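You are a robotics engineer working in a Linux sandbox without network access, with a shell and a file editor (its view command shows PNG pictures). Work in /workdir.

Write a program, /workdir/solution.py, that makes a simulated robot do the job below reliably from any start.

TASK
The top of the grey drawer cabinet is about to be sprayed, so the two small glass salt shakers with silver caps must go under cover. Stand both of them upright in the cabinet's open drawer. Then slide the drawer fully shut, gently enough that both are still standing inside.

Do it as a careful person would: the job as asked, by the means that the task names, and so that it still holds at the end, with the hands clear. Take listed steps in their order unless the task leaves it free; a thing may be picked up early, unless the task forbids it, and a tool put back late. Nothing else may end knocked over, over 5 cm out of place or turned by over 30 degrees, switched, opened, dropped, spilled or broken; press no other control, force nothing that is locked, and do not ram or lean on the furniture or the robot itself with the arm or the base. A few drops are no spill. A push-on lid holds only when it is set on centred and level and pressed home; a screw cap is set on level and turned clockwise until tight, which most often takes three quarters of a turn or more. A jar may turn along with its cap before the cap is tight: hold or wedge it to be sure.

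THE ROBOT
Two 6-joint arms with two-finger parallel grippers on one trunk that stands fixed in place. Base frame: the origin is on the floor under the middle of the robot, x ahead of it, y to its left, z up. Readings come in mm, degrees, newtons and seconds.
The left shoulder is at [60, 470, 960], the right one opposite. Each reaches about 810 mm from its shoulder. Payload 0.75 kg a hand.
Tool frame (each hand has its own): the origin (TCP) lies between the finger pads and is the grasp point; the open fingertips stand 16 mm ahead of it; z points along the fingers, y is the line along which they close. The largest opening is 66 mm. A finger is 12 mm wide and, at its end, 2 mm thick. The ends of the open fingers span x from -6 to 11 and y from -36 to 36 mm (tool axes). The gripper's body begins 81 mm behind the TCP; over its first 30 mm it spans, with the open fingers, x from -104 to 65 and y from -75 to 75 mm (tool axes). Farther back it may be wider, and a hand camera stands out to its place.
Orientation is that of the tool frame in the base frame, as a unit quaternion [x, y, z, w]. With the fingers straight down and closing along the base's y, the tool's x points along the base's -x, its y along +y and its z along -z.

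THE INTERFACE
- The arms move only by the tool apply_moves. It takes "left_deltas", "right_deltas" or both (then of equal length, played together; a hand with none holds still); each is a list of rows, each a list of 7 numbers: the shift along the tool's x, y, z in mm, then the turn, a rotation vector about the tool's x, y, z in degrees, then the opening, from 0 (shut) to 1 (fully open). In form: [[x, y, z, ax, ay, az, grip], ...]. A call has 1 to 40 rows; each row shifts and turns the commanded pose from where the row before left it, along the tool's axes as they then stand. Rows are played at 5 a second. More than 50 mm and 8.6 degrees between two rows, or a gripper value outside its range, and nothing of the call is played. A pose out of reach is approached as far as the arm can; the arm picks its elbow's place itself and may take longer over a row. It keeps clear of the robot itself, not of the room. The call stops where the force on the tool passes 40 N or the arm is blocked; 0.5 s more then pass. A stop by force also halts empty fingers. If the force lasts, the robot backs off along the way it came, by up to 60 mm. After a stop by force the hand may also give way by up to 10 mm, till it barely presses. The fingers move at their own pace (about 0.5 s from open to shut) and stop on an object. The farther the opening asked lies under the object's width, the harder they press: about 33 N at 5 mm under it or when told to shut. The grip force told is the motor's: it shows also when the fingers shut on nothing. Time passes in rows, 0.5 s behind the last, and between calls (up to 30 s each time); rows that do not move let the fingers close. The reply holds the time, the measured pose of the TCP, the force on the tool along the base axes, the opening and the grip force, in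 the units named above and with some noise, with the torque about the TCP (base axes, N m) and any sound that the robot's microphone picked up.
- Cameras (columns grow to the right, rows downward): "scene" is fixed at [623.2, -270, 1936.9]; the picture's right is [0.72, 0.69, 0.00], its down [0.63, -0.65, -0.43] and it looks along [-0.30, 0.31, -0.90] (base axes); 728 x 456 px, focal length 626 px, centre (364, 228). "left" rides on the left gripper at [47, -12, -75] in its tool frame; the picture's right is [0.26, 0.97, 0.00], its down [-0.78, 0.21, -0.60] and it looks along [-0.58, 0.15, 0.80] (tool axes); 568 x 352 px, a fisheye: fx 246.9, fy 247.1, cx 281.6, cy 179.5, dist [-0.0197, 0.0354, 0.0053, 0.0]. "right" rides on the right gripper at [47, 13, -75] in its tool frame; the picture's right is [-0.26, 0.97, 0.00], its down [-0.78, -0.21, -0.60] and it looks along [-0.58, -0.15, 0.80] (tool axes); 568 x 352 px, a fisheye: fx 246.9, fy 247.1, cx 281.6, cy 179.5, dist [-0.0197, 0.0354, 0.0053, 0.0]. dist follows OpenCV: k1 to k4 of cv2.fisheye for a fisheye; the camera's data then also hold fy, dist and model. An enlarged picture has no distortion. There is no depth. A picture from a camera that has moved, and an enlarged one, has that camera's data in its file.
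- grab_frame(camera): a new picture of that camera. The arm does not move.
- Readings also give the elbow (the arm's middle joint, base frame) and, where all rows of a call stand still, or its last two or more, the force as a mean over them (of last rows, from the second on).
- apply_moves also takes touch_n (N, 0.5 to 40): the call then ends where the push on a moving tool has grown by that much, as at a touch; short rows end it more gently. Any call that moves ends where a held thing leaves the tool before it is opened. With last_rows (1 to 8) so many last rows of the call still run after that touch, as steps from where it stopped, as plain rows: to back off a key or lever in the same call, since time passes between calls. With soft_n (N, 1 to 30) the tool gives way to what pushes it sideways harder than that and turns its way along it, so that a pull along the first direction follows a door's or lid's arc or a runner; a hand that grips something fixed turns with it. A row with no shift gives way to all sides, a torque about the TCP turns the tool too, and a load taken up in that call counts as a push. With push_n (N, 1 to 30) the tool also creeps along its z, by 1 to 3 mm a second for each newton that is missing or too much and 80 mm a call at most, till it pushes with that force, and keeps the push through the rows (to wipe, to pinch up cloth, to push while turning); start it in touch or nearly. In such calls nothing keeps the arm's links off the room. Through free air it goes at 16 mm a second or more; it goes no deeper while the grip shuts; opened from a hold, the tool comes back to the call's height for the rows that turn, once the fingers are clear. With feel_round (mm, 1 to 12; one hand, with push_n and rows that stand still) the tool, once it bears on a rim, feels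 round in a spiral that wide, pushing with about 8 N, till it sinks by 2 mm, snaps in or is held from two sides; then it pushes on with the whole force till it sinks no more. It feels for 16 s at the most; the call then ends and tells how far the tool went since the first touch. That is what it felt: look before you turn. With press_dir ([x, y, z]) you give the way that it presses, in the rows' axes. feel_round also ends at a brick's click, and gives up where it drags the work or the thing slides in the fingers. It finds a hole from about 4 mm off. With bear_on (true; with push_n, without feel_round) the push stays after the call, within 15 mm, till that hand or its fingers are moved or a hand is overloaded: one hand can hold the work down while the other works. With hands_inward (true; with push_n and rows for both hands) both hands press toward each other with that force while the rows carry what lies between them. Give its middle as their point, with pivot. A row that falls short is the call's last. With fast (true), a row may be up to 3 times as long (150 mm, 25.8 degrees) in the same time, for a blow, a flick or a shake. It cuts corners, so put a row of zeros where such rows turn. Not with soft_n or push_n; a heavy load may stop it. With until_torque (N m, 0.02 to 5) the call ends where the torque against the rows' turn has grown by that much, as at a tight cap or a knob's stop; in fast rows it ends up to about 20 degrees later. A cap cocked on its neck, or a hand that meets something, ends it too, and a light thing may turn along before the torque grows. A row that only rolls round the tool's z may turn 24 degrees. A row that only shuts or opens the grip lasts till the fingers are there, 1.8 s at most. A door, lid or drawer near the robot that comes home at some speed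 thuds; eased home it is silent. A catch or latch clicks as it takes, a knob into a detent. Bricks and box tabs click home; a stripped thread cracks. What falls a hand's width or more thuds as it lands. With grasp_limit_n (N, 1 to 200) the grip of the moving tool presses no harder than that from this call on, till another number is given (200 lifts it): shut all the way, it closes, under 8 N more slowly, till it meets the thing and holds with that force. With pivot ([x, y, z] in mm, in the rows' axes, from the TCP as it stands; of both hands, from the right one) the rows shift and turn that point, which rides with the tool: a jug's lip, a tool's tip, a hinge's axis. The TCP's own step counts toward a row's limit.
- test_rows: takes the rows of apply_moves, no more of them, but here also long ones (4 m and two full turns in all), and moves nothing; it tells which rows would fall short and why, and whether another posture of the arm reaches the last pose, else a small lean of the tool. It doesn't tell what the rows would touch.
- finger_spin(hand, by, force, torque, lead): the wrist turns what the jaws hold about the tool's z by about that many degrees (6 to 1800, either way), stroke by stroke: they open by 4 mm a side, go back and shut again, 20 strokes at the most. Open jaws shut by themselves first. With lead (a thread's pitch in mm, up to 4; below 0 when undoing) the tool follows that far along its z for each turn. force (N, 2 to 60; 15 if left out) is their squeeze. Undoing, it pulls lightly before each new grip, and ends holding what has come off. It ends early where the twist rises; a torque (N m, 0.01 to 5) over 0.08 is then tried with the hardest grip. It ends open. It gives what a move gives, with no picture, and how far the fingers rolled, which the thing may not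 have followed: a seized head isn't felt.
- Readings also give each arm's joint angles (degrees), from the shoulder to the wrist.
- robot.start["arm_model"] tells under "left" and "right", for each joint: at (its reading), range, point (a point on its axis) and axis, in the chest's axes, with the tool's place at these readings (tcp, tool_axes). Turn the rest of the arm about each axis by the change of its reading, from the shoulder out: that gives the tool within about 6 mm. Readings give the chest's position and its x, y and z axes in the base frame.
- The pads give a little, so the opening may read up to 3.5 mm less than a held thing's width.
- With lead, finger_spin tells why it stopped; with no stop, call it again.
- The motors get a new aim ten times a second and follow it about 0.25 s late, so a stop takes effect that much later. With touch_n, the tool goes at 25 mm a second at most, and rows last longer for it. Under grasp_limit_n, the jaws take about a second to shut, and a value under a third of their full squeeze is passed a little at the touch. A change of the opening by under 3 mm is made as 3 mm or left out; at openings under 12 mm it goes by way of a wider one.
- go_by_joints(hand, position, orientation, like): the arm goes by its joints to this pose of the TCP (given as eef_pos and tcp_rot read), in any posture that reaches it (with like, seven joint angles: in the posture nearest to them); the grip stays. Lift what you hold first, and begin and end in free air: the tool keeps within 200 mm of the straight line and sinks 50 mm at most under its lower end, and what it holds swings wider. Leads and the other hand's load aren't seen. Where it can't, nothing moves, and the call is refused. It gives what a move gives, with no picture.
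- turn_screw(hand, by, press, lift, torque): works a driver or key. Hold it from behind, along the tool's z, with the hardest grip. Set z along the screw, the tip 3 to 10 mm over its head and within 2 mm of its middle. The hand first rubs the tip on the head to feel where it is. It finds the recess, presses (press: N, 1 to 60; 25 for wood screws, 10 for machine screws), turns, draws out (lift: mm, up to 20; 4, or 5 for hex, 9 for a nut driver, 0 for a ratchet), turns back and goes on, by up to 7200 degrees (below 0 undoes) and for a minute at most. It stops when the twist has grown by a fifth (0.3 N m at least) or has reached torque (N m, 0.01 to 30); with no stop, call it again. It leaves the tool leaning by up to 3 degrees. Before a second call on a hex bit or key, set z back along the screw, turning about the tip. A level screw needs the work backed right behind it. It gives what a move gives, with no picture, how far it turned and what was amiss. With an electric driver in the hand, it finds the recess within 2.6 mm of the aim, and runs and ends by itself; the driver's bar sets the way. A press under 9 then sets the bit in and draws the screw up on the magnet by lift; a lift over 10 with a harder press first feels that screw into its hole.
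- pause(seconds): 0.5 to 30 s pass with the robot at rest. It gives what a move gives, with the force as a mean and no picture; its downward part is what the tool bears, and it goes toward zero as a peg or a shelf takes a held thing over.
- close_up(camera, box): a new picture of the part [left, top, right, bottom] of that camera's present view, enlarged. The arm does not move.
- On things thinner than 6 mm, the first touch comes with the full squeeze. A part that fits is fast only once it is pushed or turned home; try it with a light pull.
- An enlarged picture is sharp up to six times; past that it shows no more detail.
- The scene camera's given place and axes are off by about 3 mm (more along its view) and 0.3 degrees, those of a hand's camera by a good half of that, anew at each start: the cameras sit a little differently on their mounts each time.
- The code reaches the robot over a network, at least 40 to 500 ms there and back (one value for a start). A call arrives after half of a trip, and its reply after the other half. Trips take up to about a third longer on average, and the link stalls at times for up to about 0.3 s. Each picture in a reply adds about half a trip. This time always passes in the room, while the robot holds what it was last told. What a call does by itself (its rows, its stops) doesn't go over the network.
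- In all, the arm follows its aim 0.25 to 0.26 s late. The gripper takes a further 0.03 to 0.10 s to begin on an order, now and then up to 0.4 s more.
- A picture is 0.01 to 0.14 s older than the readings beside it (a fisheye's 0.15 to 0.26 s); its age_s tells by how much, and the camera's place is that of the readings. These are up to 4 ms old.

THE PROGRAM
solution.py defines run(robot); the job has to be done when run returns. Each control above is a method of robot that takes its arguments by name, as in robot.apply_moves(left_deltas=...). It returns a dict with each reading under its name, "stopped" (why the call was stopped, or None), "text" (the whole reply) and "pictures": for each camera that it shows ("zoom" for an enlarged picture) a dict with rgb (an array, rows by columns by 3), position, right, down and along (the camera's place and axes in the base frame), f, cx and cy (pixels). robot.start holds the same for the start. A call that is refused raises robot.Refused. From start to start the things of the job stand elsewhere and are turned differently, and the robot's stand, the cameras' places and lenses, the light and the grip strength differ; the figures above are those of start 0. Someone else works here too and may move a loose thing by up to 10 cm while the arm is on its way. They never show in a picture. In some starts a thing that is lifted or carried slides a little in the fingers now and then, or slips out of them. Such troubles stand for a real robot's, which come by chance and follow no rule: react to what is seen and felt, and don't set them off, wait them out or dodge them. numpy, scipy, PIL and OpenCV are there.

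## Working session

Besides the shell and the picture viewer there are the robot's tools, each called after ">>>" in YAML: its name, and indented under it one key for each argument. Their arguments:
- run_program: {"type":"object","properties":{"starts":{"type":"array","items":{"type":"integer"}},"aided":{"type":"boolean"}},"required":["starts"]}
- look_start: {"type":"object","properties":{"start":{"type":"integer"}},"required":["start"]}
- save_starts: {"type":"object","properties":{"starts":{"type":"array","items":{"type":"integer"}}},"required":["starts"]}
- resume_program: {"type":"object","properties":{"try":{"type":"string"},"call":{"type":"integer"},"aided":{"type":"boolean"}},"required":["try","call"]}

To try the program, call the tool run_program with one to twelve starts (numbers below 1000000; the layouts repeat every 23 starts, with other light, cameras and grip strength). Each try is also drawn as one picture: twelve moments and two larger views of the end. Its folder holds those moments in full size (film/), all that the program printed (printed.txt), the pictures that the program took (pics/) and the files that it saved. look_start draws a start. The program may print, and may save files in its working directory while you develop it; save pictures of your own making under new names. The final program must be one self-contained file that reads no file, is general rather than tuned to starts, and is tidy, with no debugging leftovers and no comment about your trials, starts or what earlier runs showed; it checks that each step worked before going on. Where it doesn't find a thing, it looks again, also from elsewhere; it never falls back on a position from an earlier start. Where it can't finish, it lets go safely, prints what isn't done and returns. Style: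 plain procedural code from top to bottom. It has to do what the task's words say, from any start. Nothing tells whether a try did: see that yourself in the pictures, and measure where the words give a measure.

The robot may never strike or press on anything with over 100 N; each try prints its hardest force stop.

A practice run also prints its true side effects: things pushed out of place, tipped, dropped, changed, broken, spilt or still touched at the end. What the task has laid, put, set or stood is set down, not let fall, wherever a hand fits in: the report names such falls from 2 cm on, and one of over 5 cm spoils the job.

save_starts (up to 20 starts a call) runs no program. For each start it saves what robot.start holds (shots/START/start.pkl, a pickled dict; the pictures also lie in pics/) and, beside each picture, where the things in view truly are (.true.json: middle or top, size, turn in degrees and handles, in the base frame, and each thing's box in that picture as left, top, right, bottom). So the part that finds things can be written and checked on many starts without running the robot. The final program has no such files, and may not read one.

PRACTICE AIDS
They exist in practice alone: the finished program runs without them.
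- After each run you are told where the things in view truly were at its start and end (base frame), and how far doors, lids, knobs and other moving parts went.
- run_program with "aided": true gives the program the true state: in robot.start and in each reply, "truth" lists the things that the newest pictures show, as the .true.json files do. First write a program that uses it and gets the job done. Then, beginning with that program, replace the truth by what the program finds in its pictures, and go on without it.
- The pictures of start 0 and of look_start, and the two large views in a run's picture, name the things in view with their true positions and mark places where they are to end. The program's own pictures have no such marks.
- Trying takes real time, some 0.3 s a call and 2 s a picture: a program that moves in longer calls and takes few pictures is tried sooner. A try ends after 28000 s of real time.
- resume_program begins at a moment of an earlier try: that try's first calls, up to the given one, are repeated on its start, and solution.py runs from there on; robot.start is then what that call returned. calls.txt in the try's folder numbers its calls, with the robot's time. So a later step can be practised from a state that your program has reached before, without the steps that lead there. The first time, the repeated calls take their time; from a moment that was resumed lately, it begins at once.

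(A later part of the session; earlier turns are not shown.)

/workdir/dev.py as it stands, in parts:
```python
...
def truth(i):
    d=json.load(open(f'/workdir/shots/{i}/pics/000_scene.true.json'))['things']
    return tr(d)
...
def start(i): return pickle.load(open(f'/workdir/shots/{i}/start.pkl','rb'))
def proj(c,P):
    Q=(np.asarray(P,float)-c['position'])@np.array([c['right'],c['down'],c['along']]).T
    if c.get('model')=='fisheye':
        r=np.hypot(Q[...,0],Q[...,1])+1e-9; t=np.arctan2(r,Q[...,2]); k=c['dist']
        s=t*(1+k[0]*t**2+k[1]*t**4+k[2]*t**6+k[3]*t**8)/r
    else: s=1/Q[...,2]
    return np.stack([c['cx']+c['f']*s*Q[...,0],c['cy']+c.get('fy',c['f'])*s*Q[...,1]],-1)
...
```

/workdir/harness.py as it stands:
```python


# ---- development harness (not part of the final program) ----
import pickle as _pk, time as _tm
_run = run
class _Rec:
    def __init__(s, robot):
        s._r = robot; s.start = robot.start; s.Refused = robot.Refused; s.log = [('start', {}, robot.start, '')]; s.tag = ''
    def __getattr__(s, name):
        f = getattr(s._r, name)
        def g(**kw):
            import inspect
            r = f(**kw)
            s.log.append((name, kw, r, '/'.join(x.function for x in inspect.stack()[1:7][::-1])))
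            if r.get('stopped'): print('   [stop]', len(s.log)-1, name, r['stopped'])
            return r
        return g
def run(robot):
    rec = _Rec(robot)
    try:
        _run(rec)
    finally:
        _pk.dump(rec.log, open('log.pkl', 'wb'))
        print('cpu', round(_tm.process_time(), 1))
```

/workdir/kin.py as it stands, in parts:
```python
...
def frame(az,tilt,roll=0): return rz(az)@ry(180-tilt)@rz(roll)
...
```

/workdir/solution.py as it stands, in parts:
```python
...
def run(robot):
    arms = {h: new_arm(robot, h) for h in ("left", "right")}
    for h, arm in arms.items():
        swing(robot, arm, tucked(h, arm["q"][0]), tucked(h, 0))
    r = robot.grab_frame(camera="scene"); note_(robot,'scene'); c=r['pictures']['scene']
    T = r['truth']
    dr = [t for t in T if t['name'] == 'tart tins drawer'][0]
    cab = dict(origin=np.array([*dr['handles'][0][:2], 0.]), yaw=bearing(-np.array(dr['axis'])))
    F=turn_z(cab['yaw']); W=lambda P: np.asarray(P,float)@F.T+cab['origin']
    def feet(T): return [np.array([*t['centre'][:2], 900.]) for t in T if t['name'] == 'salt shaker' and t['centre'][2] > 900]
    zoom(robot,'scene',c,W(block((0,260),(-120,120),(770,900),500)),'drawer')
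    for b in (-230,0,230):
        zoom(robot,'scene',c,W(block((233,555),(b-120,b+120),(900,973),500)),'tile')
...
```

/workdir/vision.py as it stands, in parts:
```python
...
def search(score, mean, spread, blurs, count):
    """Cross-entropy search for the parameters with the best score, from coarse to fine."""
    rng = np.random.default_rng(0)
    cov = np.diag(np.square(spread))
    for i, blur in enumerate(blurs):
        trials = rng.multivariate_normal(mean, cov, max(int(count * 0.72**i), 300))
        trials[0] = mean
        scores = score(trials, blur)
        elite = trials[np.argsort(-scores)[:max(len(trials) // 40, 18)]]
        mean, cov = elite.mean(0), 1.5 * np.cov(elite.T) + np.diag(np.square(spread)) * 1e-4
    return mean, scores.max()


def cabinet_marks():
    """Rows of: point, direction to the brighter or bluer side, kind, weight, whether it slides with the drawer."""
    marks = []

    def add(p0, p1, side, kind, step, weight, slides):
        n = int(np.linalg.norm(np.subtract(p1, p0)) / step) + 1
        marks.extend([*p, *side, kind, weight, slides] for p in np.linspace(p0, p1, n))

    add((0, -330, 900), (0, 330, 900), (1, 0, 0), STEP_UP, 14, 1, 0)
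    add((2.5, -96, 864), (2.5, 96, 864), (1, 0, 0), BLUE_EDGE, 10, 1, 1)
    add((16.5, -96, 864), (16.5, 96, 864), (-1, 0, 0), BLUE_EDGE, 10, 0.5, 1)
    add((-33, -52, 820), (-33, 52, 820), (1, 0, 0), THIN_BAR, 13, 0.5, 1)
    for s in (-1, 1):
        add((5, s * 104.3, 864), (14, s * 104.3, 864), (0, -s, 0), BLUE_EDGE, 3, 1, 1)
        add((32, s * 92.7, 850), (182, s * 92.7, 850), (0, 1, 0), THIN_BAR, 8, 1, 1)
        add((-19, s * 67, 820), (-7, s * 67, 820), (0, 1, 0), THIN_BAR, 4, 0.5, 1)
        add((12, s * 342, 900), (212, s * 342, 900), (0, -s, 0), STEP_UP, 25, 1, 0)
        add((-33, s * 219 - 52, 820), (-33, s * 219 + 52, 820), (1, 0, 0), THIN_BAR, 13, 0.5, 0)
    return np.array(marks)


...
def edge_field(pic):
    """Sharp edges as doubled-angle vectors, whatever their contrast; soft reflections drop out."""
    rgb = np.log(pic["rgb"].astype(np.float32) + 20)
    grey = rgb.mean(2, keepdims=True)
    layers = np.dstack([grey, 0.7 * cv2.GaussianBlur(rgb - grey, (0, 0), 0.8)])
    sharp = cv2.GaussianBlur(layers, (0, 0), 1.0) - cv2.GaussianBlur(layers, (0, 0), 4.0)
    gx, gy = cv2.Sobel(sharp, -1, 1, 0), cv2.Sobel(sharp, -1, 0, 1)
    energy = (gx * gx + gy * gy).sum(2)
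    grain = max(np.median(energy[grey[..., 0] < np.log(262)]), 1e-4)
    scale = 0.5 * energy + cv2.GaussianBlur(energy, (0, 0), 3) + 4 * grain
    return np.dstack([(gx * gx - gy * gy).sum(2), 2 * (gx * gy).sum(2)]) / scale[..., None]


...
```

```bash
mkdir -p /workdir/src; cd /workdir/src; cat > 0_head.py <<'E'
"""Stand two salt shakers in the cabinet's open drawer, then ease the drawer shut.

Units are mm and degrees. The cabinet's frame has its origin on the floor under the middle of the
top's front edge, with a pointing into the cabinet and b to the left. A hand's pose is given by a
heading and by a tilt of the fingers forward from straight down.
"""
import cv2
import numpy as np
from scipy.spatial.transform import Rotation

UP = np.array([0.0, 0.0, 1.0])
SHOULDER = {"left": np.array([60.0, 470.0, 960.0]), "right": np.array([60.0, -470.0, 960.0])}
UPPER_ARM, FOREARM, HAND_LENGTH = 305.9, 300.0, 200.0
LAG = np.array([[-0.25, -0.35, -0.5, 0.2, 0.3, -0.17], [0.05, 1.7, 0.3, 0.35, 0.7, 0.0]])
ERROR_SPREAD = np.array([1.0, 1.0, 1.0, 2.2, 1.8, 1.8, 5.0, 5.0, 2.0])

TOP_Z, PLATE_Z, RIM_Z, HANDLE_Z, FLOOR_Z = 900.0, 864.0, 850.0, 820.0, 764.0
TOP_DEPTH, TOP_HALF_WIDTH, PLATE_FACE = 322.0, 342.0, 2.5
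SHAKER_HEIGHT, CAP_HEIGHT, GRIP_HEIGHT = 73.0, 60.0, 55.0
OPEN, RELEASE = 66.0, 48.0
STEP_UP, THIN_BAR, BLUE_EDGE = 0, 1, 2


# Geometry

def unit(v):
    return v / (np.linalg.norm(v, axis=-1, keepdims=True) + 1e-9)


def turn(axis, degrees):
    return Rotation.from_rotvec(np.multiply.outer(degrees, np.eye(3)[axis]), degrees=True).as_matrix()


def bearing(v):
    return np.degrees(np.arctan2(v[..., 1], v[..., 0]))


def tool_axes(heading, tilt):
    return turn(2, heading) @ turn(1, 180 - tilt)


def lattice(xs, ys, zs, step):
    ticks = [np.linspace(lo, hi, int(np.ceil((hi - lo) / step)) + 1) for lo, hi in (xs, ys, zs)]
    return np.stack(np.meshgrid(*ticks, indexing="ij"), -1).reshape(-1, 3)


def to_base(cab, points):
    return np.asarray(points, float) @ turn(2, cab[2]).T + [cab[0], cab[1], 0]


def to_cabinet(cab, points):
    return (np.asarray(points, float) - [cab[0], cab[1], 0]) @ turn(2, cab[2])


def joints_for(hand, p, axes):
    wrist = p - HAND_LENGTH * axes[..., 2] - SHOULDER[hand]
    d = np.linalg.norm(wrist, axis=-1)
    inner = np.arccos(np.clip((UPPER_ARM**2 + d * d - FOREARM**2) / (2 * UPPER_ARM * d), -1, 1))
    elbow = np.degrees(np.arccos(np.clip((d * d - UPPER_ARM**2 - FOREARM**2) / (2 * UPPER_ARM * FOREARM), -1, 1)))
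    shoulder = np.degrees(np.arccos(wrist[..., 2] / d) - inner)
    m = turn(1, -shoulder - elbow) @ turn(2, -bearing(wrist)) @ axes
    pitch = np.degrees(np.arccos(np.clip(m[..., 2, 2], -1, 1)))
    return np.stack([bearing(wrist), shoulder, elbow, bearing(m[..., 2]), pitch, bearing(m[..., 2, :] * [-1, 1, 0])], -1)


def pose_for(hand, q):
    upper = turn(2, q[..., 0]) @ turn(1, q[..., 1])
    fore = upper @ turn(1, q[..., 2])
    axes = fore @ turn(2, q[..., 3]) @ turn(1, q[..., 4]) @ turn(2, q[..., 5])
    return SHOULDER[hand] + UPPER_ARM * upper[..., 2] + FOREARM * fore[..., 2] + HAND_LENGTH * axes[..., 2], axes


def ease(hand, p, axes):
    """How far a pose is from the stretched arm, the straight wrist and the joints' ends, weighed like a gap in mm."""
    _, _, elbow, twist, pitch, roll = np.moveaxis(joints_for(hand, p, axes), -1, 0)
    return 0.6 * np.min([2 * (elbow - 24), 145 - elbow, pitch - 10, 122 - pitch, 130 - abs(twist), 165 - abs(roll)], 0)
E
cat > 1_motion.py <<'E'


# Moving an arm

def new_arm(robot, hand):
    arm = {"hand": hand, "opening": OPEN, "lag": LAG.copy(), "errors": np.zeros(9), "views": []}
    take_reading(arm, robot.start)
    arm["aim"] = arm["q"].copy()
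    arm["eye"] = carried(robot.start["pictures"][hand], arm["p"], arm["axes"], np.zeros(3), np.eye(3))
    return arm


def take_reading(arm, reply):
    hand = arm["hand"]
    arm["q"] = joints_for(hand, np.array(reply[hand + "_eef_pos"]), Rotation.from_quat(reply[hand + "_tcp_rot"]).as_matrix())
    arm["p"], arm["axes"] = true_pose(arm, arm["q"], arm["errors"])
    arm["width"] = reply[hand + "_grip_width"]
    arm["force"] = np.array(reply[hand + "_contact_force"], float)


def true_pose(arm, q, errors):
    """The tool's pose at these motor angles, given six joint offsets and a shift."""
    p, axes = pose_for(arm["hand"], q + errors[..., :6])
    return p + errors[..., 6:], axes


def motor_angles(arm, p, axes):
    return joints_for(arm["hand"], p - arm["errors"][6:], axes) - arm["errors"][:6]


def play(robot, arm, path, rest=1, pressing=False):
    """Run a path of motor angles, leading each joint by its frictional lag. True if nothing stopped it."""
    p, axes = pose_for(arm["hand"], arm["aim"])
    aim, before, sense, rows = arm["aim"], arm["q"], np.zeros(6), []
    grip = arm["opening"] / OPEN
    for q in path:
        moving = np.abs(q - before) > 0.06
        sense = np.where(moving, np.sign(q - before), sense)
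        aim = np.where(moving, q - np.where(sense > 0, *arm["lag"]), aim)
        before = np.where(moving, q, before)
        p1, axes1 = pose_for(arm["hand"], aim)
        spin = Rotation.from_matrix(axes.T @ axes1).as_rotvec(degrees=True)
        n = int(max(np.linalg.norm(p1 - p) / 48, np.linalg.norm(spin) / 8.3)) + 1
        for _ in range(n):
            rows.append([*(axes.T @ (p1 - p) / n), *(spin / n), grip])
            axes = axes @ Rotation.from_rotvec(spin / n, degrees=True).as_matrix()
        p, axes = p1, axes1
    rows += [[0, 0, 0, 0, 0, 0, grip]] * rest
    for i in range(0, len(rows), 40):
        reply = robot.apply_moves(**{arm["hand"] + "_deltas": np.array(rows[i:i + 40], float).tolist()})
        if reply["stopped"]:
            break
    take_reading(arm, reply)
    arm["aim"] = arm["q"].copy() if reply["stopped"] else aim
    if not reply["stopped"] and not pressing:
        arm["lag"] = np.where([sense > 0, sense < 0], np.clip(arm["q"] - aim, LAG - 1.5, LAG + 1.5), arm["lag"])
    return not reply["stopped"]


def move(robot, arm, p, axes, step=20, pressing=False):
    """Take the tool along a straight line, by so many mm a row."""
    spin = Rotation.from_matrix(arm["axes"].T @ axes).as_rotvec(degrees=True)
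    n = int(max(np.linalg.norm(p - arm["p"]), 4 * np.linalg.norm(spin)) / step) + 1
    t = np.arange(1, n + 1)[:, None] / n
    turned = arm["axes"] @ Rotation.from_rotvec(t * spin, degrees=True).as_matrix()
    return play(robot, arm, motor_angles(arm, arm["p"] + t * (p - arm["p"]), turned), pressing=pressing)


def settle(robot, arm, p, axes, within, step=20):
    for _ in range(5):
        if not move(robot, arm, p, axes, step):
            return False
        if np.linalg.norm(arm["p"] - p) < within:
            break
    return np.linalg.norm(arm["p"] - p) < within + 5


def swing(robot, arm, *postures):
    path, q = [], arm["q"]
    for goal in postures:
        n = int(np.abs(goal - q).max() / 4.5) + 1
        path += [q + (goal - q) * t for t in np.arange(1, n + 1) / n]
        q = goal
    return play(robot, arm, path)


def tucked(arm, heading):
    return joints_for(arm["hand"], SHOULDER[arm["hand"]] + turn(2, heading) @ [190, 0, 170], tool_axes(heading, 10))


def park(robot, arm, heading=0):
    return swing(robot, arm, tucked(arm, arm["q"][0]), tucked(arm, heading))


def reach_out(robot, arm, p, axes):
    """Turn the drawn-in arm toward a pose in free air and only then stretch it."""
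    q = motor_angles(arm, p, axes)
    return swing(robot, arm, tucked(arm, arm["q"][0]), tucked(arm, q[0]), q)


def set_opening(robot, arm, opening):
    arm["opening"] = opening
    play(robot, arm, [], rest=4)
E
cat > 2_vision.py <<'E'


# Pictures

def project(pic, points):
    q = (points - pic["position"]) @ np.array([pic["right"], pic["down"], pic["along"]]).T
    if pic.get("model") == "fisheye":
        r = np.hypot(q[..., 0], q[..., 1]) + 1e-9
        t = np.arctan2(r, q[..., 2])
        scale = t * np.polyval([*pic["dist"][::-1], 1], t * t) / r
    else:
        scale = 1 / np.maximum(q[..., 2], 1)
    return q[..., :2] * scale[..., None] * [pic["f"], pic.get("fy", pic["f"])] + [pic["cx"], pic["cy"]]


def across(pic, points, tangents):
    return unit(project(pic, points + tangents) - project(pic, points))[..., ::-1] * [1, -1]


def sample(image, uv):
    return cv2.remap(image, np.ascontiguousarray(uv, np.float32), None, cv2.INTER_LINEAR, borderValue=(np.nan,) * 4)


def carried(pic, p0, axes0, p1, axes1):
    """The picture with its camera carried along from one tool pose to another."""
    spin = axes1 @ axes0.T
    return {**pic, "position": p1 + spin @ (pic["position"] - p0), **{k: spin @ pic[k] for k in ("right", "down", "along")}}


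def box_round(pic, points):
    uv, size = project(pic, points), np.array(pic["rgb"].shape[1::-1])
    low = np.clip(uv.min(0), 0, size - 40)
    return [int(v) for v in (*low, *np.clip(uv.max(0), low + 40, size))]


def scene_close_up(robot, points):
    return robot.close_up(camera="scene", box=box_round(robot.start["pictures"]["scene"], points))["pictures"]["zoom"]


def hand_close_up(robot, arm, points):
    pic = robot.close_up(camera=arm["hand"], box=box_round(arm["eye"], (points - arm["p"]) @ arm["axes"]))["pictures"]["zoom"]
    return carried(pic, *pose_for(arm["hand"], arm["q"]), arm["p"], arm["axes"])


def search(score, mean, spread, blurs, count):
    """Cross-entropy search for the parameters with the best score, from coarse to fine."""
    rng = np.random.default_rng(0)
    cov = np.diag(np.square(spread))
    for i, blur in enumerate(blurs):
        trials = rng.multivariate_normal(mean, cov, max(int(count * 0.72**i), 300))
        trials[0] = mean
        scores = score(trials, blur)
        elite = trials[np.argsort(-scores)[:max(len(trials) // 40, 18)]]
        mean, cov = elite.mean(0), 1.5 * np.cov(elite.T) + np.diag(np.square(spread)) * 1e-4
    return scores.max(), mean


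# Seeing the cabinet; its pose is x, y, yaw and how far the drawer is out

def cabinet_marks():
    """Rows of: point, direction to the brighter or bluer side, kind, weight, whether it slides with the drawer."""
    lines = [((0, -330, TOP_Z), (0, 330, TOP_Z), (1, 0, 0), STEP_UP, 14, 1, 0),
             ((PLATE_FACE, -96, PLATE_Z), (PLATE_FACE, 96, PLATE_Z), (1, 0, 0), BLUE_EDGE, 10, 1, 1),
             ((16.5, -96, PLATE_Z), (16.5, 96, PLATE_Z), (-1, 0, 0), BLUE_EDGE, 10, 0.5, 1),
             ((-33, -52, HANDLE_Z), (-33, 52, HANDLE_Z), (1, 0, 0), THIN_BAR, 13, 0.5, 1)]
    for s in (-1, 1):
        lines += [((5, s * 104.3, PLATE_Z), (14, s * 104.3, PLATE_Z), (0, -s, 0), BLUE_EDGE, 3, 1, 1),
                  ((32, s * 92.7, RIM_Z), (182, s * 92.7, RIM_Z), (0, 1, 0), THIN_BAR, 8, 1, 1),
                  ((-19, s * 67, HANDLE_Z), (-7, s * 67, HANDLE_Z), (0, 1, 0), THIN_BAR, 4, 0.5, 1),
                  ((12, s * TOP_HALF_WIDTH, TOP_Z), (212, s * TOP_HALF_WIDTH, TOP_Z), (0, -s, 0), STEP_UP, 25, 1, 0),
                  ((-33, s * 167, HANDLE_Z), (-33, s * 271, HANDLE_Z), (1, 0, 0), THIN_BAR, 13, 0.5, 0)]
    return np.array([[*p, *side, kind, weight, slides] for p0, p1, side, kind, step, weight, slides in lines
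                     for p in np.linspace(p0, p1, int(np.linalg.norm(np.subtract(p1, p0)) / step) + 1)])


MARKS = cabinet_marks()


def mark_places(cabs):
    local = MARKS[:, :3] - cabs[:, 3, None, None] * MARKS[:, 8:] * [1, 0, 0]
    return local @ turn(2, -cabs[:, 2]) + (cabs[:, :3] * [1, 1, 0])[:, None], MARKS[:, 3:6] @ turn(2, -cabs[0, 2])


def shades(pic, blur):
    rgb = np.log(pic["rgb"].astype(np.float32) + 12)
    return [np.where(pic.get("hidden", False), np.nan, cv2.GaussianBlur(layer, (0, 0), blur))
            for layer in (rgb.mean(2), 3 * (rgb[..., 2] - rgb[..., 0]))]


def cabinet_score(pic, layers, points, sides, blur):
    uv = project(pic, points)
    step = across(pic, points[0], np.cross(sides, UP))
    step *= np.sign(((project(pic, points[0] + sides) - uv[0]) * step).sum(1, keepdims=True)) * (1 + 1.3 * blur)
    total = 0
    for kind in (STEP_UP, THIN_BAR, BLUE_EDGE):
        m, layer = MARKS[:, 6] == kind, layers[kind == BLUE_EDGE]
        high, low = sample(layer, uv[:, m] + step[m]), sample(layer, uv[:, m] - step[m])
        if kind == THIN_BAR:
            high, low = sample(layer, uv[:, m]), np.maximum(high, low)
        d = np.maximum(np.nan_to_num(high - low), -0.05)
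        total = total + d / (np.abs(d) + (0.15 if kind == THIN_BAR else 0.4)) @ MARKS[m, 7]
    return total / MARKS[:, 7].sum()


def fit_cabinet(pic):
    """Sweep the space in front of the robot for the cabinet and refine the best few guesses."""
    def score(cabs, blur):
        return cabinet_score(pic, shades(pic, blur), *mark_places(cabs), blur)

    places, guesses, fits, tried = lattice((250, 750), (-550, 550), (0, 0), 13), [], [], []
    for yaw in range(-90, 91, 3):
        cabs = np.column_stack([places + yaw * UP, np.full(len(places), 200)])
        scores = score(cabs, 3.5)
        guesses += [(scores[i], cabs[i]) for i in np.argsort(-scores)[:10]]
    for _, cab in sorted(guesses, key=lambda guess: -guess[0]):
        if len(tried) < 14 and all(np.linalg.norm(cab - other) > 30 for other in tried):
            tried.append(cab)
            fits.append(search(score, cab, [10, 10, 3, 12], (2.5, 2, 1.5, 1, 1, 0.8, 0.8, 0.8), 1200))
    return max(fits, key=lambda fit: fit[0])


def add_view(robot, arm):
    """Keep a picture from the hand, with the fingers and the lens's rim masked."""
    pic = robot.grab_frame(camera=arm["hand"])["pictures"][arm["hand"]]
    rows, columns = np.indices(pic["rgb"].shape[:2])
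    hidden = (np.hypot(columns - pic["cx"], rows - pic["cy"]) > 275).astype(np.uint8)
    for side in (-1, 1):
        cv2.fillConvexPoly(hidden, cv2.convexHull(project(arm["eye"], finger(side, arm["width"])).astype(np.int32)), 1)
    arm["views"].append(({**pic, "hidden": cv2.dilate(hidden, np.ones((9, 9))) > 0}, arm["q"]))


def fit_errors(arm, cab, spread, blurs):
    """Find the arm's errors at which all its pictures agree with the cabinet."""
    points, sides = mark_places(cab[None])

    def score(errors, blur):
        total = -0.002 * np.square(errors / ERROR_SPREAD).sum(1)
        for pic, q in arm["views"]:
            p, axes = pose_for(arm["hand"], q)
            true_p, true_axes = true_pose(arm, q, errors)
            total += cabinet_score(pic, shades(pic, blur), (points - true_p[:, None]) @ true_axes @ axes.T + p, sides, blur)
        return total / len(arm["views"])

    best, arm["errors"] = search(score, arm["errors"], spread, [*blurs, *[0.8] * 8], 3000)
    arm["p"], arm["axes"] = true_pose(arm, arm["q"], arm["errors"])
    return best


# Seeing a shaker; its pose is the middle of the cap and the axis from foot to cap

def shaker_outline():
    """Rows of: height, radius, angle from the side that faces the camera, whether it runs lengthwise, weight."""
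    rows = [[SHAKER_HEIGHT, 7.85, a, 0, 1] for a in range(0, 360, 30)]
    rows += [[64.3, 15.6, a, 0, 0.8] for a in range(0, 360, 18)]
    rows += [[53.3, 15.6, a, 0, 1] for a in range(-80, 81, 16)]
    rows += [[0, 19.2, a, 0, 0.5] for a in range(-84, 85, 14)]
    rows += [[z, 20.85 - z / 9, a, 1, 0.5] for z in range(10, 47, 6) for a in (-86, 86)]
    rows += [[z, 15.6, a, 1, 0.5] for z in (56, 61) for a in (-86, 86)]
    return np.array(rows, float)


OUTLINE = shaker_outline()


def edge_field(pic):
    """Sharp edges as doubled-angle vectors, whatever their contrast; soft reflections drop out."""
    rgb = np.log(pic["rgb"].astype(np.float32) + 20)
    grey = rgb.mean(2, keepdims=True)
    layers = np.dstack([grey, 0.7 * cv2.GaussianBlur(rgb - grey, (0, 0), 0.8)])
    sharp = cv2.GaussianBlur(layers, (0, 0), 1.0) - cv2.GaussianBlur(layers, (0, 0), 4.0)
    gx, gy = cv2.Sobel(sharp, -1, 1, 0), cv2.Sobel(sharp, -1, 0, 1)
    energy = (gx * gx + gy * gy).sum(2)
    grain = max(np.median(energy[grey[..., 0] <= max(np.log(262), grey.min())]), 1e-4)
    scale = 0.5 * energy + cv2.GaussianBlur(energy, (0, 0), 3) + 4 * grain
    return np.dstack([(gx * gx - gy * gy).sum(2), 2 * (gx * gy).sum(2)]) / scale[..., None]


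def outline_points(pic, caps, axes):
    height, radius, angle, lengthwise, _ = OUTLINE.T[:, :, None]
    side = unit(np.cross(axes, pic["position"] - caps))[:, None]
    axes = np.broadcast_to(axes, caps.shape)[:, None]
    front = np.cross(side, axes)
    c, s = np.cos(np.radians(angle)), np.sin(np.radians(angle))
    points = caps[:, None] + (height - CAP_HEIGHT) * axes + radius * (c * front + s * side)
    return points, np.where(lengthwise, axes, c * side - s * front)


def shaker_score(pic, field, caps, axes):
    points, tangents = outline_points(pic, caps, axes)
    nx, ny = np.moveaxis(across(pic, points, tangents), -1, 0)
    edges = np.nan_to_num(sample(field, project(pic, points)))
    return (edges[..., 0] * (nx * nx - ny * ny) + edges[..., 1] * 2 * nx * ny) @ OUTLINE[:, 4] / OUTLINE[:, 4].sum()


def fit_shaker(pic, field, cap, axis, spread, blur):
    """Refine a shaker's pose; the spread is across the view, along the view and in degrees of lean."""
    ray = unit(cap - pic["position"])
    side = unit(np.cross(axis, ray))
    shifts, leans = np.array([side, np.cross(ray, side), ray]), np.radians([side, np.cross(axis, side)])

    def score(x, blur):
        return shaker_score(pic, cv2.GaussianBlur(field, (0, 0), blur), cap + x[:, :3] @ shifts, unit(axis + x[:, 3:] @ leans))

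    best, x = search(score, np.zeros(5), np.take(spread, [0, 0, 1, 2, 2]), np.geomspace(blur, 0.9, 9), 1500)
    return best, cap + x[:3] @ shifts, unit(axis + x[3:] @ leans)


def distinct(fits):
    kept = []
    for fit in sorted(fits, key=lambda fit: -fit[0]):
        if all(np.linalg.norm(fit[1] - other[1]) > 28 for other in kept):
            kept.append(fit)
    return kept


def sweep_shakers(pic, caps, axis, spread, tries=4):
    """The distinct fits, each as (score, cap, axis) and best first, that start from these places for the cap."""
    field, uv = edge_field(pic), project(pic, caps)
    caps = caps[((uv > 0) & (uv < pic["rgb"].shape[1::-1])).all(1)]
    if not len(caps):
        return []
    blur = max(1.0, 1.1 * pic["f"] / np.median(np.linalg.norm(caps - pic["position"], axis=1)))
    soft = cv2.GaussianBlur(field, (0, 0), blur)
    scores = np.concatenate([shaker_score(pic, soft, caps[i:i + 4000], axis) for i in range(0, len(caps), 4000)])
    fits = []
    for _ in range(tries):
        cap = caps[np.argmax(scores)]
        fits.append(fit_shaker(pic, field, cap, axis, spread, blur))
        scores[np.linalg.norm(caps - cap, axis=1) < 12] = -1
    return distinct(fits)
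E
cat > 3_plan.py <<'E'


# Planning

def finger(side, opening):
    return np.array([[x, side * (opening / 2 + y), 16 - depth] for depth in range(0, 81, 8) for t in [min(1, depth / 64)]
                     for x in (-4 - 25 * t, 8 + 21 * t) for y in (0, 2 + 21 * t)])


def hand_outline(hand, opening):
    """Points on the fingers, the rail, the hand camera and the housing, in the tool's frame."""
    y = -12 if hand == "left" else 13
    return np.vstack([finger(-1, opening), finger(1, opening), lattice((-18, 22), (-77, 77), (-79, -79), 20),
                      lattice((43, 65), (y - 13, y + 13), (-92, -70), 26), lattice((-112, -60), (-25, 25), (-137, -92), 45)])


def cabinet_gap(cab, points):
    """The least distance of points, given in the cabinet's frame, from its body and from the drawer's walls."""
    a = -cab[3]
    boxes = [((0, -TOP_HALF_WIDTH, 0), (TOP_DEPTH, TOP_HALF_WIDTH, TOP_Z)), ((a + 2, -104, 0), (a + 17, 104, PLATE_Z)),
             ((a + 17, -95, 0), (a + 27, 95, RIM_Z)), ((a + 17, 88, 0), (0, 95, RIM_Z)), ((a + 17, -95, 0), (0, -88, RIM_Z))]
    outside = [np.maximum(low - points, points - high) for low, high in np.array(boxes)]
    return np.min([(np.linalg.norm(np.maximum(d, 0), axis=-1) + np.minimum(d.max(-1), 0)).min(-1) for d in outside], 0)


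def shaker_gap(points, feet):
    gap = np.full(points.shape[:-2], 99.0)
    for foot in feet:
        side = np.maximum(np.linalg.norm((points - foot)[..., :2], axis=-1) - 18, 0)
        gap = np.minimum(gap, np.hypot(side, np.maximum(points[..., 2] - foot[2] - SHAKER_HEIGHT, 0)).min(-1))
    return gap


def best_pick(hand, foot, others, tilt):
    """The room that the hand has at a standing shaker, and the heading that gives it. The arm comes nearly straight."""
    grasp, choices = foot + GRIP_HEIGHT * UP, []
    for off in (0, -12, 12, -24, 24):
        heading = bearing(foot - SHOULDER[hand]) + off
        axes = tool_axes(heading, tilt)
        reach = ease(hand, grasp + np.array([0 * UP, 25 * UP, -100 * axes[:, 2]]), axes).min()
        points = np.vstack([(hand_outline(hand, OPEN) - back * UP) @ axes.T + grasp for back in (0, 30)])
        choices.append((min(reach, shaker_gap(points, others), 22) - 0.12 * abs(off), heading))
    return max(choices)


def best_place(hand, cab, spots, others, tilt):
    """The most room that hand and shaker can have at one of the spots in the drawer, with that spot and the heading."""
    feet, outline, best = to_base(cab, spots), hand_outline(hand, RELEASE), (-99, None, 0)
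    free = np.min([-20 - spots[:, 0], spots[:, 0] + cab[3] - 47, 68 - np.abs(spots[:, 1])], 0)
    for other in others:
        free = np.minimum(free, np.linalg.norm((feet - other)[:, :2], axis=1) - 40)
    for off in range(-90, 91, 10):
        points = outline @ tool_axes(off, tilt).T + GRIP_HEIGHT * UP + spots[:, None]
        reach = np.min([ease(hand, feet + z * UP, tool_axes(cab[2] + off, tilt)) for z in (GRIP_HEIGHT, 225)], 0)
        gap = np.min([free, cabinet_gap(cab, points), shaker_gap(points, [to_cabinet(cab, o) for o in others])], 0)
        room = np.minimum(np.minimum(gap, reach), 22) + 0.02 * np.minimum(reach, 35) + 0.03 * gap
        if room.max() > best[0]:
            best = (room.max(), feet[room.argmax()], cab[2] + off)
    return best


def drawer_spots(cab):
    return lattice((60 - cab[3], -42), (-45, 45), (FLOOR_Z, FLOOR_Z), 10)


def best_job(cab, foot, others, spots):
    jobs = [{"room": -99}]
    for hand in SHOULDER:
        picks = [(tilt, *best_pick(hand, foot, others, tilt)) for tilt in range(15, 61, 5)]
        for tilt, pick_room, heading in [pick for pick in picks if pick[1] > 2][:4]:
            place_room, goal, goal_heading = best_place(hand, cab, spots, others, tilt)
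            jobs.append({"room": min(pick_room, place_room) + 0.1 * (pick_room + place_room) - 0.03 * tilt, "hand": hand,
                         "foot": foot, "others": others, "tilt": tilt, "heading": heading, "goal": goal,
                         "goal_heading": goal_heading, "spots": spots, "dbg": (round(pick_room), round(place_room))})
    return max(jobs, key=lambda job: job["room"])


def plan(cab, standing, stored):
    """The next move. The first of two shakers goes into a far corner, chosen so that both have room."""
    spots = drawer_spots(cab)
    if len(standing) == 1:
        return best_job(cab, standing[0], stored, spots)
    choices = []
    for first, second in (standing, standing[::-1]):
        for side in (-1, 1):
            job = best_job(cab, first, [second], spots[(spots[:, 0] > -65) & (side * spots[:, 1] > 25)])
            later = best_job(cab, second, [job["goal"]], spots)["room"] if job["room"] > 0 else -99
            choices.append((min(job["room"], later) + 0.2 * (job["room"] + later), job))
    return max(choices, key=lambda choice: choice[0])[1]
E
cd ..; cat > build.sh <<'E'
#!/bin/sh
cd /workdir; cat src/[0-9]*.py > prog.py
if [ "$1" = final ]; then cp prog.py solution.py; else cat prog.py harness.py > solution.py; fi
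E
chmod +x build.sh; cat src/[0-9]*.py > prog.py
cat > t1.py <<'E'
from dev import *; from prog import *
import time
def cabof(i):
    o,R,S=truth(i); e=o+233*R[:,0]; return np.array([e[0],e[1],bearing(R[:,0]),200]),[np.array([s[0],s[1],900.]) for s in S]
if __name__=='__main__':
  for i in range(23):
    cab,st=cabof(i); stored=[]
    t=time.time(); out=''
    for k in range(2):
        pl=plan(cab,st,stored); st=[s for s in st if s is not pl['foot']]; stored.append(pl['goal'])
        ax=tool_axes(pl['heading'],pl['tilt']); P=hand_outline(pl['hand'],66)@ax.T+pl['foot']+55*UP
        out+=' | %s t%d %s goal %s %.0f bottle %.0f'%(pl['hand'][0],pl['tilt'],pl['dbg'],to_cabinet(cab,pl['goal'])[:2].round(),pl['goal_heading']-cab[2],np.linalg.norm((to_cabinet(cab,P)-[268,-279,0])[:,:2],axis=1).min())
    print(i,out,round(time.time()-t,1))
E
python3 t1.py
```

```text
0  | l t60 (12, 16) goal [-42.  35.] 30 bottle 226 | l t40 (19, 15) goal [-42. -35.] -10 bottle 261 5.1
1  | l t45 (15, 22) goal [-52.  35.] 30 bottle 320 | l t35 (22, 13) goal [-91. -45.] -90 bottle 230 4.3
2  | l t30 (21, 21) goal [-52.  35.] 40 bottle 260 | l t35 (16, 13) goal [-91. -45.] -90 bottle 212 2.9
3  | l t45 (18, 22) goal [-52.  35.] 30 bottle 274 | l t15 (22, 21) goal [-101.  -45.] -90 bottle 301 2.9
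4  | r t45 (15, 22) goal [-52. -35.] -30 bottle 119 | r t15 (22, 23) goal [-101.   45.] 90 bottle 210 2.9
5  | r t25 (21, 18) goal [-62.  35.] 40 bottle 159 | r t15 (22, 17) goal [-91. -25.] -30 bottle 233 2.9
6  | l t30 (16, 21) goal [-52.  35.] 40 bottle 199 | l t30 (15, 15) goal [-91. -45.] -90 bottle 183 4.4
7  | r t25 (22, 18) goal [-62.  35.] 40 bottle 284 | r t15 (22, 17) goal [-91. -25.] -30 bottle 165 2.9
8  | l t30 (21, 21) goal [-52.  35.] 40 bottle 314 | l t15 (22, 21) goal [-91. -15.] 70 bottle 240 2.9
9  | l t40 (19, 23) goal [-52.  35.] 40 bottle 221 | l t15 (22, 21) goal [-91. -15.] 70 bottle 273 2.9
10  | l t35 (22, 23) goal [-62.  35.] 50 bottle 194 | l t35 (20, 13) goal [-91. -45.] -90 bottle 264 4.1
11  | l t35 (22, 22) goal [-62.  35.] 40 bottle 261 | l t30 (17, 15) goal [-91. -45.] -90 bottle 251 4.4
12  | r t25 (20, 18) goal [-62.  35.] 40 bottle 147 | r t15 (22, 17) goal [-91. -25.] -30 bottle 270 2.9
13  | l t35 (21, 23) goal [-62.  35.] 50 bottle 231 | l t25 (17, 16) goal [-101.  -45.] -90 bottle 178 4.3
14  | l t40 (19, 22) goal [-52.  35.] 40 bottle 301 | r t30 (22, 9) goal [-111.  -25.] 90 bottle 145 1.8
15  | r t25 (21, 18) goal [-62.  35.] 40 bottle 288 | r t15 (22, 17) goal [-91. -25.] -30 bottle 150 2.8
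16  | l t40 (19, 23) goal [-52.  35.] 40 bottle 222 | l t20 (22, 21) goal [-101.  -45.] -90 bottle 261 3.8
17  | r t25 (22, 18) goal [-62.  35.] 40 bottle 260 | r t15 (22, 17) goal [-91. -25.] -30 bottle 186 2.7
18  | r t25 (20, 18) goal [-62.  35.] 40 bottle 279 | r t15 (22, 17) goal [-91. -25.] -30 bottle 158 2.7
19  | l t30 (20, 21) goal [-52.  35.] 40 bottle 256 | l t15 (22, 21) goal [-101.  -15.] 80 bottle 212 2.9
20  | r t25 (19, 18) goal [-62.  35.] 40 bottle 329 | r t15 (22, 17) goal [-91. -25.] -30 bottle 274 3.0
21  | l t30 (22, 21) goal [-52.  35.] 40 bottle 302 | l t15 (22, 21) goal [-91. -15.] 70 bottle 251 2.9
22  | r t25 (20, 18) goal [-62.  35.] 40 bottle 163 | r t15 (22, 17) goal [-91. -25.] -30 bottle 237 2.9
```

```bash
cd /workdir/src; python3 - <<'E'
s=open('3_plan.py').read()
s=s.replace('''    return np.vstack([finger(-1, opening), finger(1, opening), lattice((-18, 22), (-77, 77), (-79, -79), 20),
''','''    return np.vstack([finger(-1, opening), finger(1, opening), lattice((-18, 22), (-77, 77), (-79, -79), 20),
                      lattice((28, 28), (-35, 35), (-200, -110), 18),
''').replace('range(15, 61, 5)','range(15, 56, 5)')
open('3_plan.py','w').write(s)
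E
cat > 4_job.py <<'E'


# Looking round

def find_cabinet(robot, arms):
    for heading in (0, 35, 70):
        park(robot, arms["left"], heading)
        park(robot, arms["right"], -heading)
        score, cab = fit_cabinet(robot.grab_frame(camera="scene")["pictures"]["scene"])
        print("cabinet", round(score, 2), cab.round(1))  # dbg
        if score > 0.3:
            return cab
    return None


def stands_seen(robot, cab, a_range, b_range, z):
    """The feet of the shakers that the scene camera sees standing in a part of the top or of the drawer."""
    pic = scene_close_up(robot, to_base(cab, lattice(np.add(a_range, (-20, 20)), np.add(b_range, (-20, 20)), (z, z + SHAKER_HEIGHT), 999)))
    fits = sweep_shakers(pic, to_base(cab, lattice(a_range, b_range, (z + CAP_HEIGHT,) * 2, 2)), UP, (1.5, 0.1, 0.1))
    print("  scene", [(round(f[0], 2), to_cabinet(cab, f[1])[:2].round().tolist()) for f in fits[:3]])  # dbg
    return [(score, (cap * [1, 1, 0] + z * UP)) for score, cap, _ in fits if score > 0.33]


def survey(robot, cab):
    """The feet of the shakers that stand on the top, and of those that stand in the drawer."""
    on_top = [fit for b in (-225, 0, 225) for fit in stands_seen(robot, cab, (4, TOP_DEPTH), (b - 117, b + 117), TOP_Z)]
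    inside = stands_seen(robot, cab, (40 - cab[3], -10), (-74, 74), FLOOR_Z)
    return [[foot for _, foot in distinct(fits)[:2]] for fits in (on_top, inside)]


def calibrate(robot, arm, cab):
    """Look at the drawer from three sides to learn how far the hand is from where the motors say."""
    middle = to_base(cab, (-65, 0, 1015))
    radial = bearing(middle - SHOULDER[arm["hand"]])
    for off, tilt in ((-35, 25), (0, 12), (35, 25)):
        heading = 0.5 * (radial + cab[2]) + off
        poses = [(middle - back * turn(2, heading)[:, 0], tool_axes(heading, tilt)) for back in range(150, 260, 20)]
        p, axes = max(poses, key=lambda pose: min(ease(arm["hand"], *pose), 12))
        if ease(arm["hand"], p, axes) > 5 and (move if arm["views"] else reach_out)(robot, arm, p, axes):
            add_view(robot, arm)
    score = fit_errors(arm, cab, ERROR_SPREAD, (4, 3, 2.5, 2, 1.5, 1.2, 1, 1)) if arm["views"] else 0
    print("calibrated", arm["hand"], len(arm["views"]), round(score, 2), arm["errors"].round(1))  # dbg
    return score > 0.15


def look_at(robot, arm, foot, radius, tries):
    """The feet of the shakers that the hand's camera sees standing within a radius of a place."""
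    wide = (-radius - 25, radius + 25)
    pic = hand_close_up(robot, arm, foot + lattice(wide, wide, (0, SHAKER_HEIGHT + 10), 40))
    caps = lattice((-radius, radius), (-radius, radius), (CAP_HEIGHT, CAP_HEIGHT), 2)
    fits = sweep_shakers(pic, foot + caps[np.linalg.norm(caps[:, :2], axis=1) <= radius], UP, (1.5, 4, 1), tries)
    print("  hand", radius, [(round(f[0], 2), (f[1] - CAP_HEIGHT * UP - foot).round(1).tolist()) for f in fits[:3]])  # dbg
    return [cap - CAP_HEIGHT * UP for score, cap, _ in fits if score > 0.28 and abs(cap[2] - CAP_HEIGHT - foot[2]) < 18]


# Moving a shaker

def approach(robot, arm, job):
    """Bring the open fingers round the cap by sight. Gives the shaker's foot, or None if things are not as planned."""
    axes, foot = tool_axes(job["heading"], job["tilt"]), job["foot"]
    set_opening(robot, arm, OPEN)
    if not reach_out(robot, arm, foot + GRIP_HEIGHT * UP - 100 * axes[:, 2], axes):
        return None
    for back in (100, 55, 25, 0, 0, 0):
        if not settle(robot, arm, foot + GRIP_HEIGHT * UP - back * axes[:, 2], axes, 1.5 + back / 20, 10):
            return None
        if back > 50:
            known = [foot, *job["others"]]
            if any(min(np.linalg.norm(seen - k) for k in known) > 25 for seen in look_at(robot, arm, foot, 90, 4)):
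                print("  stranger")  # dbg
        seen = look_at(robot, arm, foot, 20, 2)
        if not seen:
            return None
        foot = seen[0]
        miss = (foot + GRIP_HEIGHT * UP - arm["p"]) @ arm["axes"]
        if (np.abs(miss) < (3, 3.5, 3.5)).all():
            print("  at grasp", miss.round(1))  # dbg
            return foot
    return foot if (np.abs(miss) < 6).all() else None


def holding(arm):
    return 24 < arm["width"] < 42


def feel_hold(robot, arm, hold):
    """The held shaker's cap and axis in the tool's frame, taken anew if it has slid."""
    cap, axis = arm["p"] + arm["axes"] @ hold[0], arm["axes"] @ hold[1]
    pic = hand_close_up(robot, arm, cap + lattice((-40, 40), (-40, 40), (-75, 30), 40))
    score, cap, axis = fit_shaker(pic, edge_field(pic), cap, axis, (4, 4, 4), 6)
    seen = ((cap - arm["p"]) @ arm["axes"], axis @ arm["axes"])
    print("  hold", round(score, 2), (seen[0] - hold[0]).round(1), np.degrees(seen[1] - hold[1]).round(1), arm["width"])  # dbg
    slid = np.linalg.norm(seen[0] - hold[0]) > 5 or np.linalg.norm(seen[1] - hold[1]) > 0.1
    return seen if slid and score > 0.25 else hold


def pose_to_stand(hold, foot, heading):
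    cap, axis = hold
    axes = tool_axes(heading, np.degrees(np.arctan2(-axis[0], -axis[2])))
    return foot + CAP_HEIGHT * UP - axes @ cap, axes


def lower(robot, arm, p, axes):
    """Go down in small steps until the shaker's foot meets what is under it."""
    for dz in np.arange(9, -13, -3):
        z = arm["p"][2]
        moved = move(robot, arm, p + dz * UP, axes, 3, pressing=True)
        print("  down", dz, (arm["p"] - p).round(1), arm["force"].round())  # dbg
        if not moved or (z - arm["p"][2] < 1.2 and arm["p"][2] - p[2] - dz > 2):
            break
    return abs(arm["p"][2] - p[2]) < 14


def stow(robot, arm, cab, job):
    """Take one shaker from the top and stand it in the drawer. Gives its foot there, or None."""
    foot = approach(robot, arm, job)
    if foot is None:
        return None
    hold = ((foot + CAP_HEIGHT * UP - arm["p"]) @ arm["axes"] * [1, 0, 1], UP @ arm["axes"])
    set_opening(robot, arm, 0)
    print("  width", arm["width"])  # dbg
    if not holding(arm):
        return None
    hold = feel_hold(robot, arm, hold)
    heading = job["heading"]
    start, axes = arm["p"], arm["axes"]
    p, goal_axes = pose_to_stand(hold, job["goal"], job["goal_heading"])
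    path = foot + np.linspace(0, 1, 30)[:, None] * (job["goal"] - foot)
    lift = 92 if any(np.linalg.norm((path - o)[:, :2], axis=1).min() < 130 for o in job["others"] if o[2] > RIM_Z) else 45
    move(robot, arm, start + 25 * UP, axes, 8)
    move(robot, arm, start + lift * UP - 0.3 * lift * turn(2, heading)[:, 0], axes, 12)
    if not holding(arm):
        return None
    hold = feel_hold(robot, arm, hold)
    move(robot, arm, p + (TOP_Z + lift - FLOOR_Z) * UP, goal_axes, 16)
    for height in (150, 105, 40, 14):
        if not holding(arm):
            return None
        hold = feel_hold(robot, arm, hold)
        p, axes = pose_to_stand(hold, job["goal"], job["goal_heading"])
        if not settle(robot, arm, p + height * UP, axes, 3, 10):
            print("  not settled", (arm["p"] - p).round(1))  # dbg
        if height > 100:
            add_view(robot, arm)
            before = arm["p"]
            score = fit_errors(arm, cab, ERROR_SPREAD / 5, (2, 1.5, 1.2, 1))
            print("  refit", round(score, 2), (arm["p"] - before).round(1))  # dbg
    lower(robot, arm, p, axes)
    foot = arm["p"] + arm["axes"] @ hold[0] - CAP_HEIGHT * UP
    set_opening(robot, arm, RELEASE)
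    look_at(robot, arm, foot, 15, 2)
    move(robot, arm, arm["p"] + 40 * UP, arm["axes"], 6)
    look_at(robot, arm, foot, 15, 2)
    move(robot, arm, arm["p"] + 130 * UP, arm["axes"], 20)
    print("  stood at", to_cabinet(cab, foot).round(1), foot.round(1))  # dbg
    return foot


def withdraw(robot, arm):
    if arm["p"][2] < 1030:
        set_opening(robot, arm, max(arm["opening"], RELEASE))
        move(robot, arm, arm["p"] - (1040 - arm["p"][2]) * (arm["axes"][:, 2] - 0.3 * UP), arm["axes"], 10)
    park(robot, arm)


# Shutting the drawer

def shut_drawer(robot, arms, cab):
    choices = []
    for hand, arm in arms.items():
        for tilt in (35, 40, 45, 50):
            for off in (0, -10, 10, -20, 20):
                axes = tool_axes(cab[2] + off, tilt)
                way = to_base(cab, [(-cab[3] - 30, 0, 960), (-cab[3] - 30, 0, 850), (0, 0, 850), (-80, 0, 960)])
                choices.append((min(ease(hand, way, axes).min(), 22) - 0.1 * abs(off) - 0.2 * abs(tilt - 40) + 4 * bool(arm["views"]), hand, off, tilt))
    _, hand, off, tilt = max(choices)
    print("push", max(choices))  # dbg
    arm, axes, inward = arms[hand], tool_axes(cab[2] + off, tilt), turn(2, cab[2])[:, 0]
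    if not arm["views"]:
        calibrate(robot, arm, cab)

    def tip_at(a, z):
        return to_base(cab, (a, 0, z)) - 16 * axes[:, 2]

    set_opening(robot, arm, 14)
    face = PLATE_FACE - cab[3]
    reach_out(robot, arm, tip_at(face - 20, 950), axes)
    settle(robot, arm, tip_at(face - 20, 865), axes, 3, 12)
    settle(robot, arm, tip_at(face - 12, 843), axes, 3, 6)
    move(robot, arm, tip_at(face + 10, 843), axes, 3, pressing=True)
    move(robot, arm, tip_at(-25, 843), axes, 8, pressing=True)
    move(robot, arm, tip_at(-14, 843), axes, 3, pressing=True)
    sliding = -arm["force"] @ inward
    for a in np.arange(-11, 26, 2.5):
        moved = move(robot, arm, tip_at(a, 843), axes, 1.5, pressing=True)
        at, push = to_cabinet(cab, arm["p"] + 16 * arm["axes"][:, 2]), -arm["force"] @ inward - sliding
        print("  push", a, at.round(1), round(push, 1), round(np.linalg.norm(arm["force"])))  # dbg
        if not moved or (push > 9 and a - at[0] > 3.5) or a - at[0] > 9:
            break
    move(robot, arm, tip_at(-45, 875), axes, 8)
    move(robot, arm, tip_at(-100, 980), axes)
    robot.grab_frame(camera=hand)  # dbg
    move(robot, arm, tip_at(-100, 1000), tool_axes(cab[2] + off, 20))  # dbg
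    robot.grab_frame(camera=hand)  # dbg
    park(robot, arm)
    scene_close_up(robot, to_base(cab, lattice((-60, 30), (-290, 290), (800, 900), 999)))  # dbg


def run(robot):
    arms = {hand: new_arm(robot, hand) for hand in SHOULDER}
    cab = find_cabinet(robot, arms)
    if cab is None:
        print("Not done: the cabinet was not found.")
        return
    for _ in range(7):
        standing, stored = survey(robot, cab)
        if not standing:
            break
        job = plan(cab, standing, stored)
        if job["room"] < 3:
            print("no room", job)
            break
        print("job", job["hand"], job["tilt"], job["dbg"], to_cabinet(cab, job["foot"])[:2].round(), to_cabinet(cab, job["goal"])[:2].round(), round(job["goal_heading"] - cab[2]))  # dbg
        arm = arms[job["hand"]]
        if not arm["views"]:
            calibrate(robot, arm, cab)
        stow(robot, arm, cab, job)
        withdraw(robot, arm)
    if len(stored) == 2:
        shut_drawer(robot, arms, cab)
    else:
        print("Not done: not both shakers stand in the drawer.")
E
cd ..; ./build.sh; python3 -c "import prog"; python3 t1.py | head -2
```

```text
0  | l t35 (22, 22) goal [-62.  35.] 40 bottle 256 | r t30 (22, 9) goal [-111.  -25.] 90 bottle 186 5.2
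1  | l t45 (15, 22) goal [-52.  35.] 30 bottle 320 | l t35 (22, 13) goal [-91. -45.] -90 bottle 230 5.1
```

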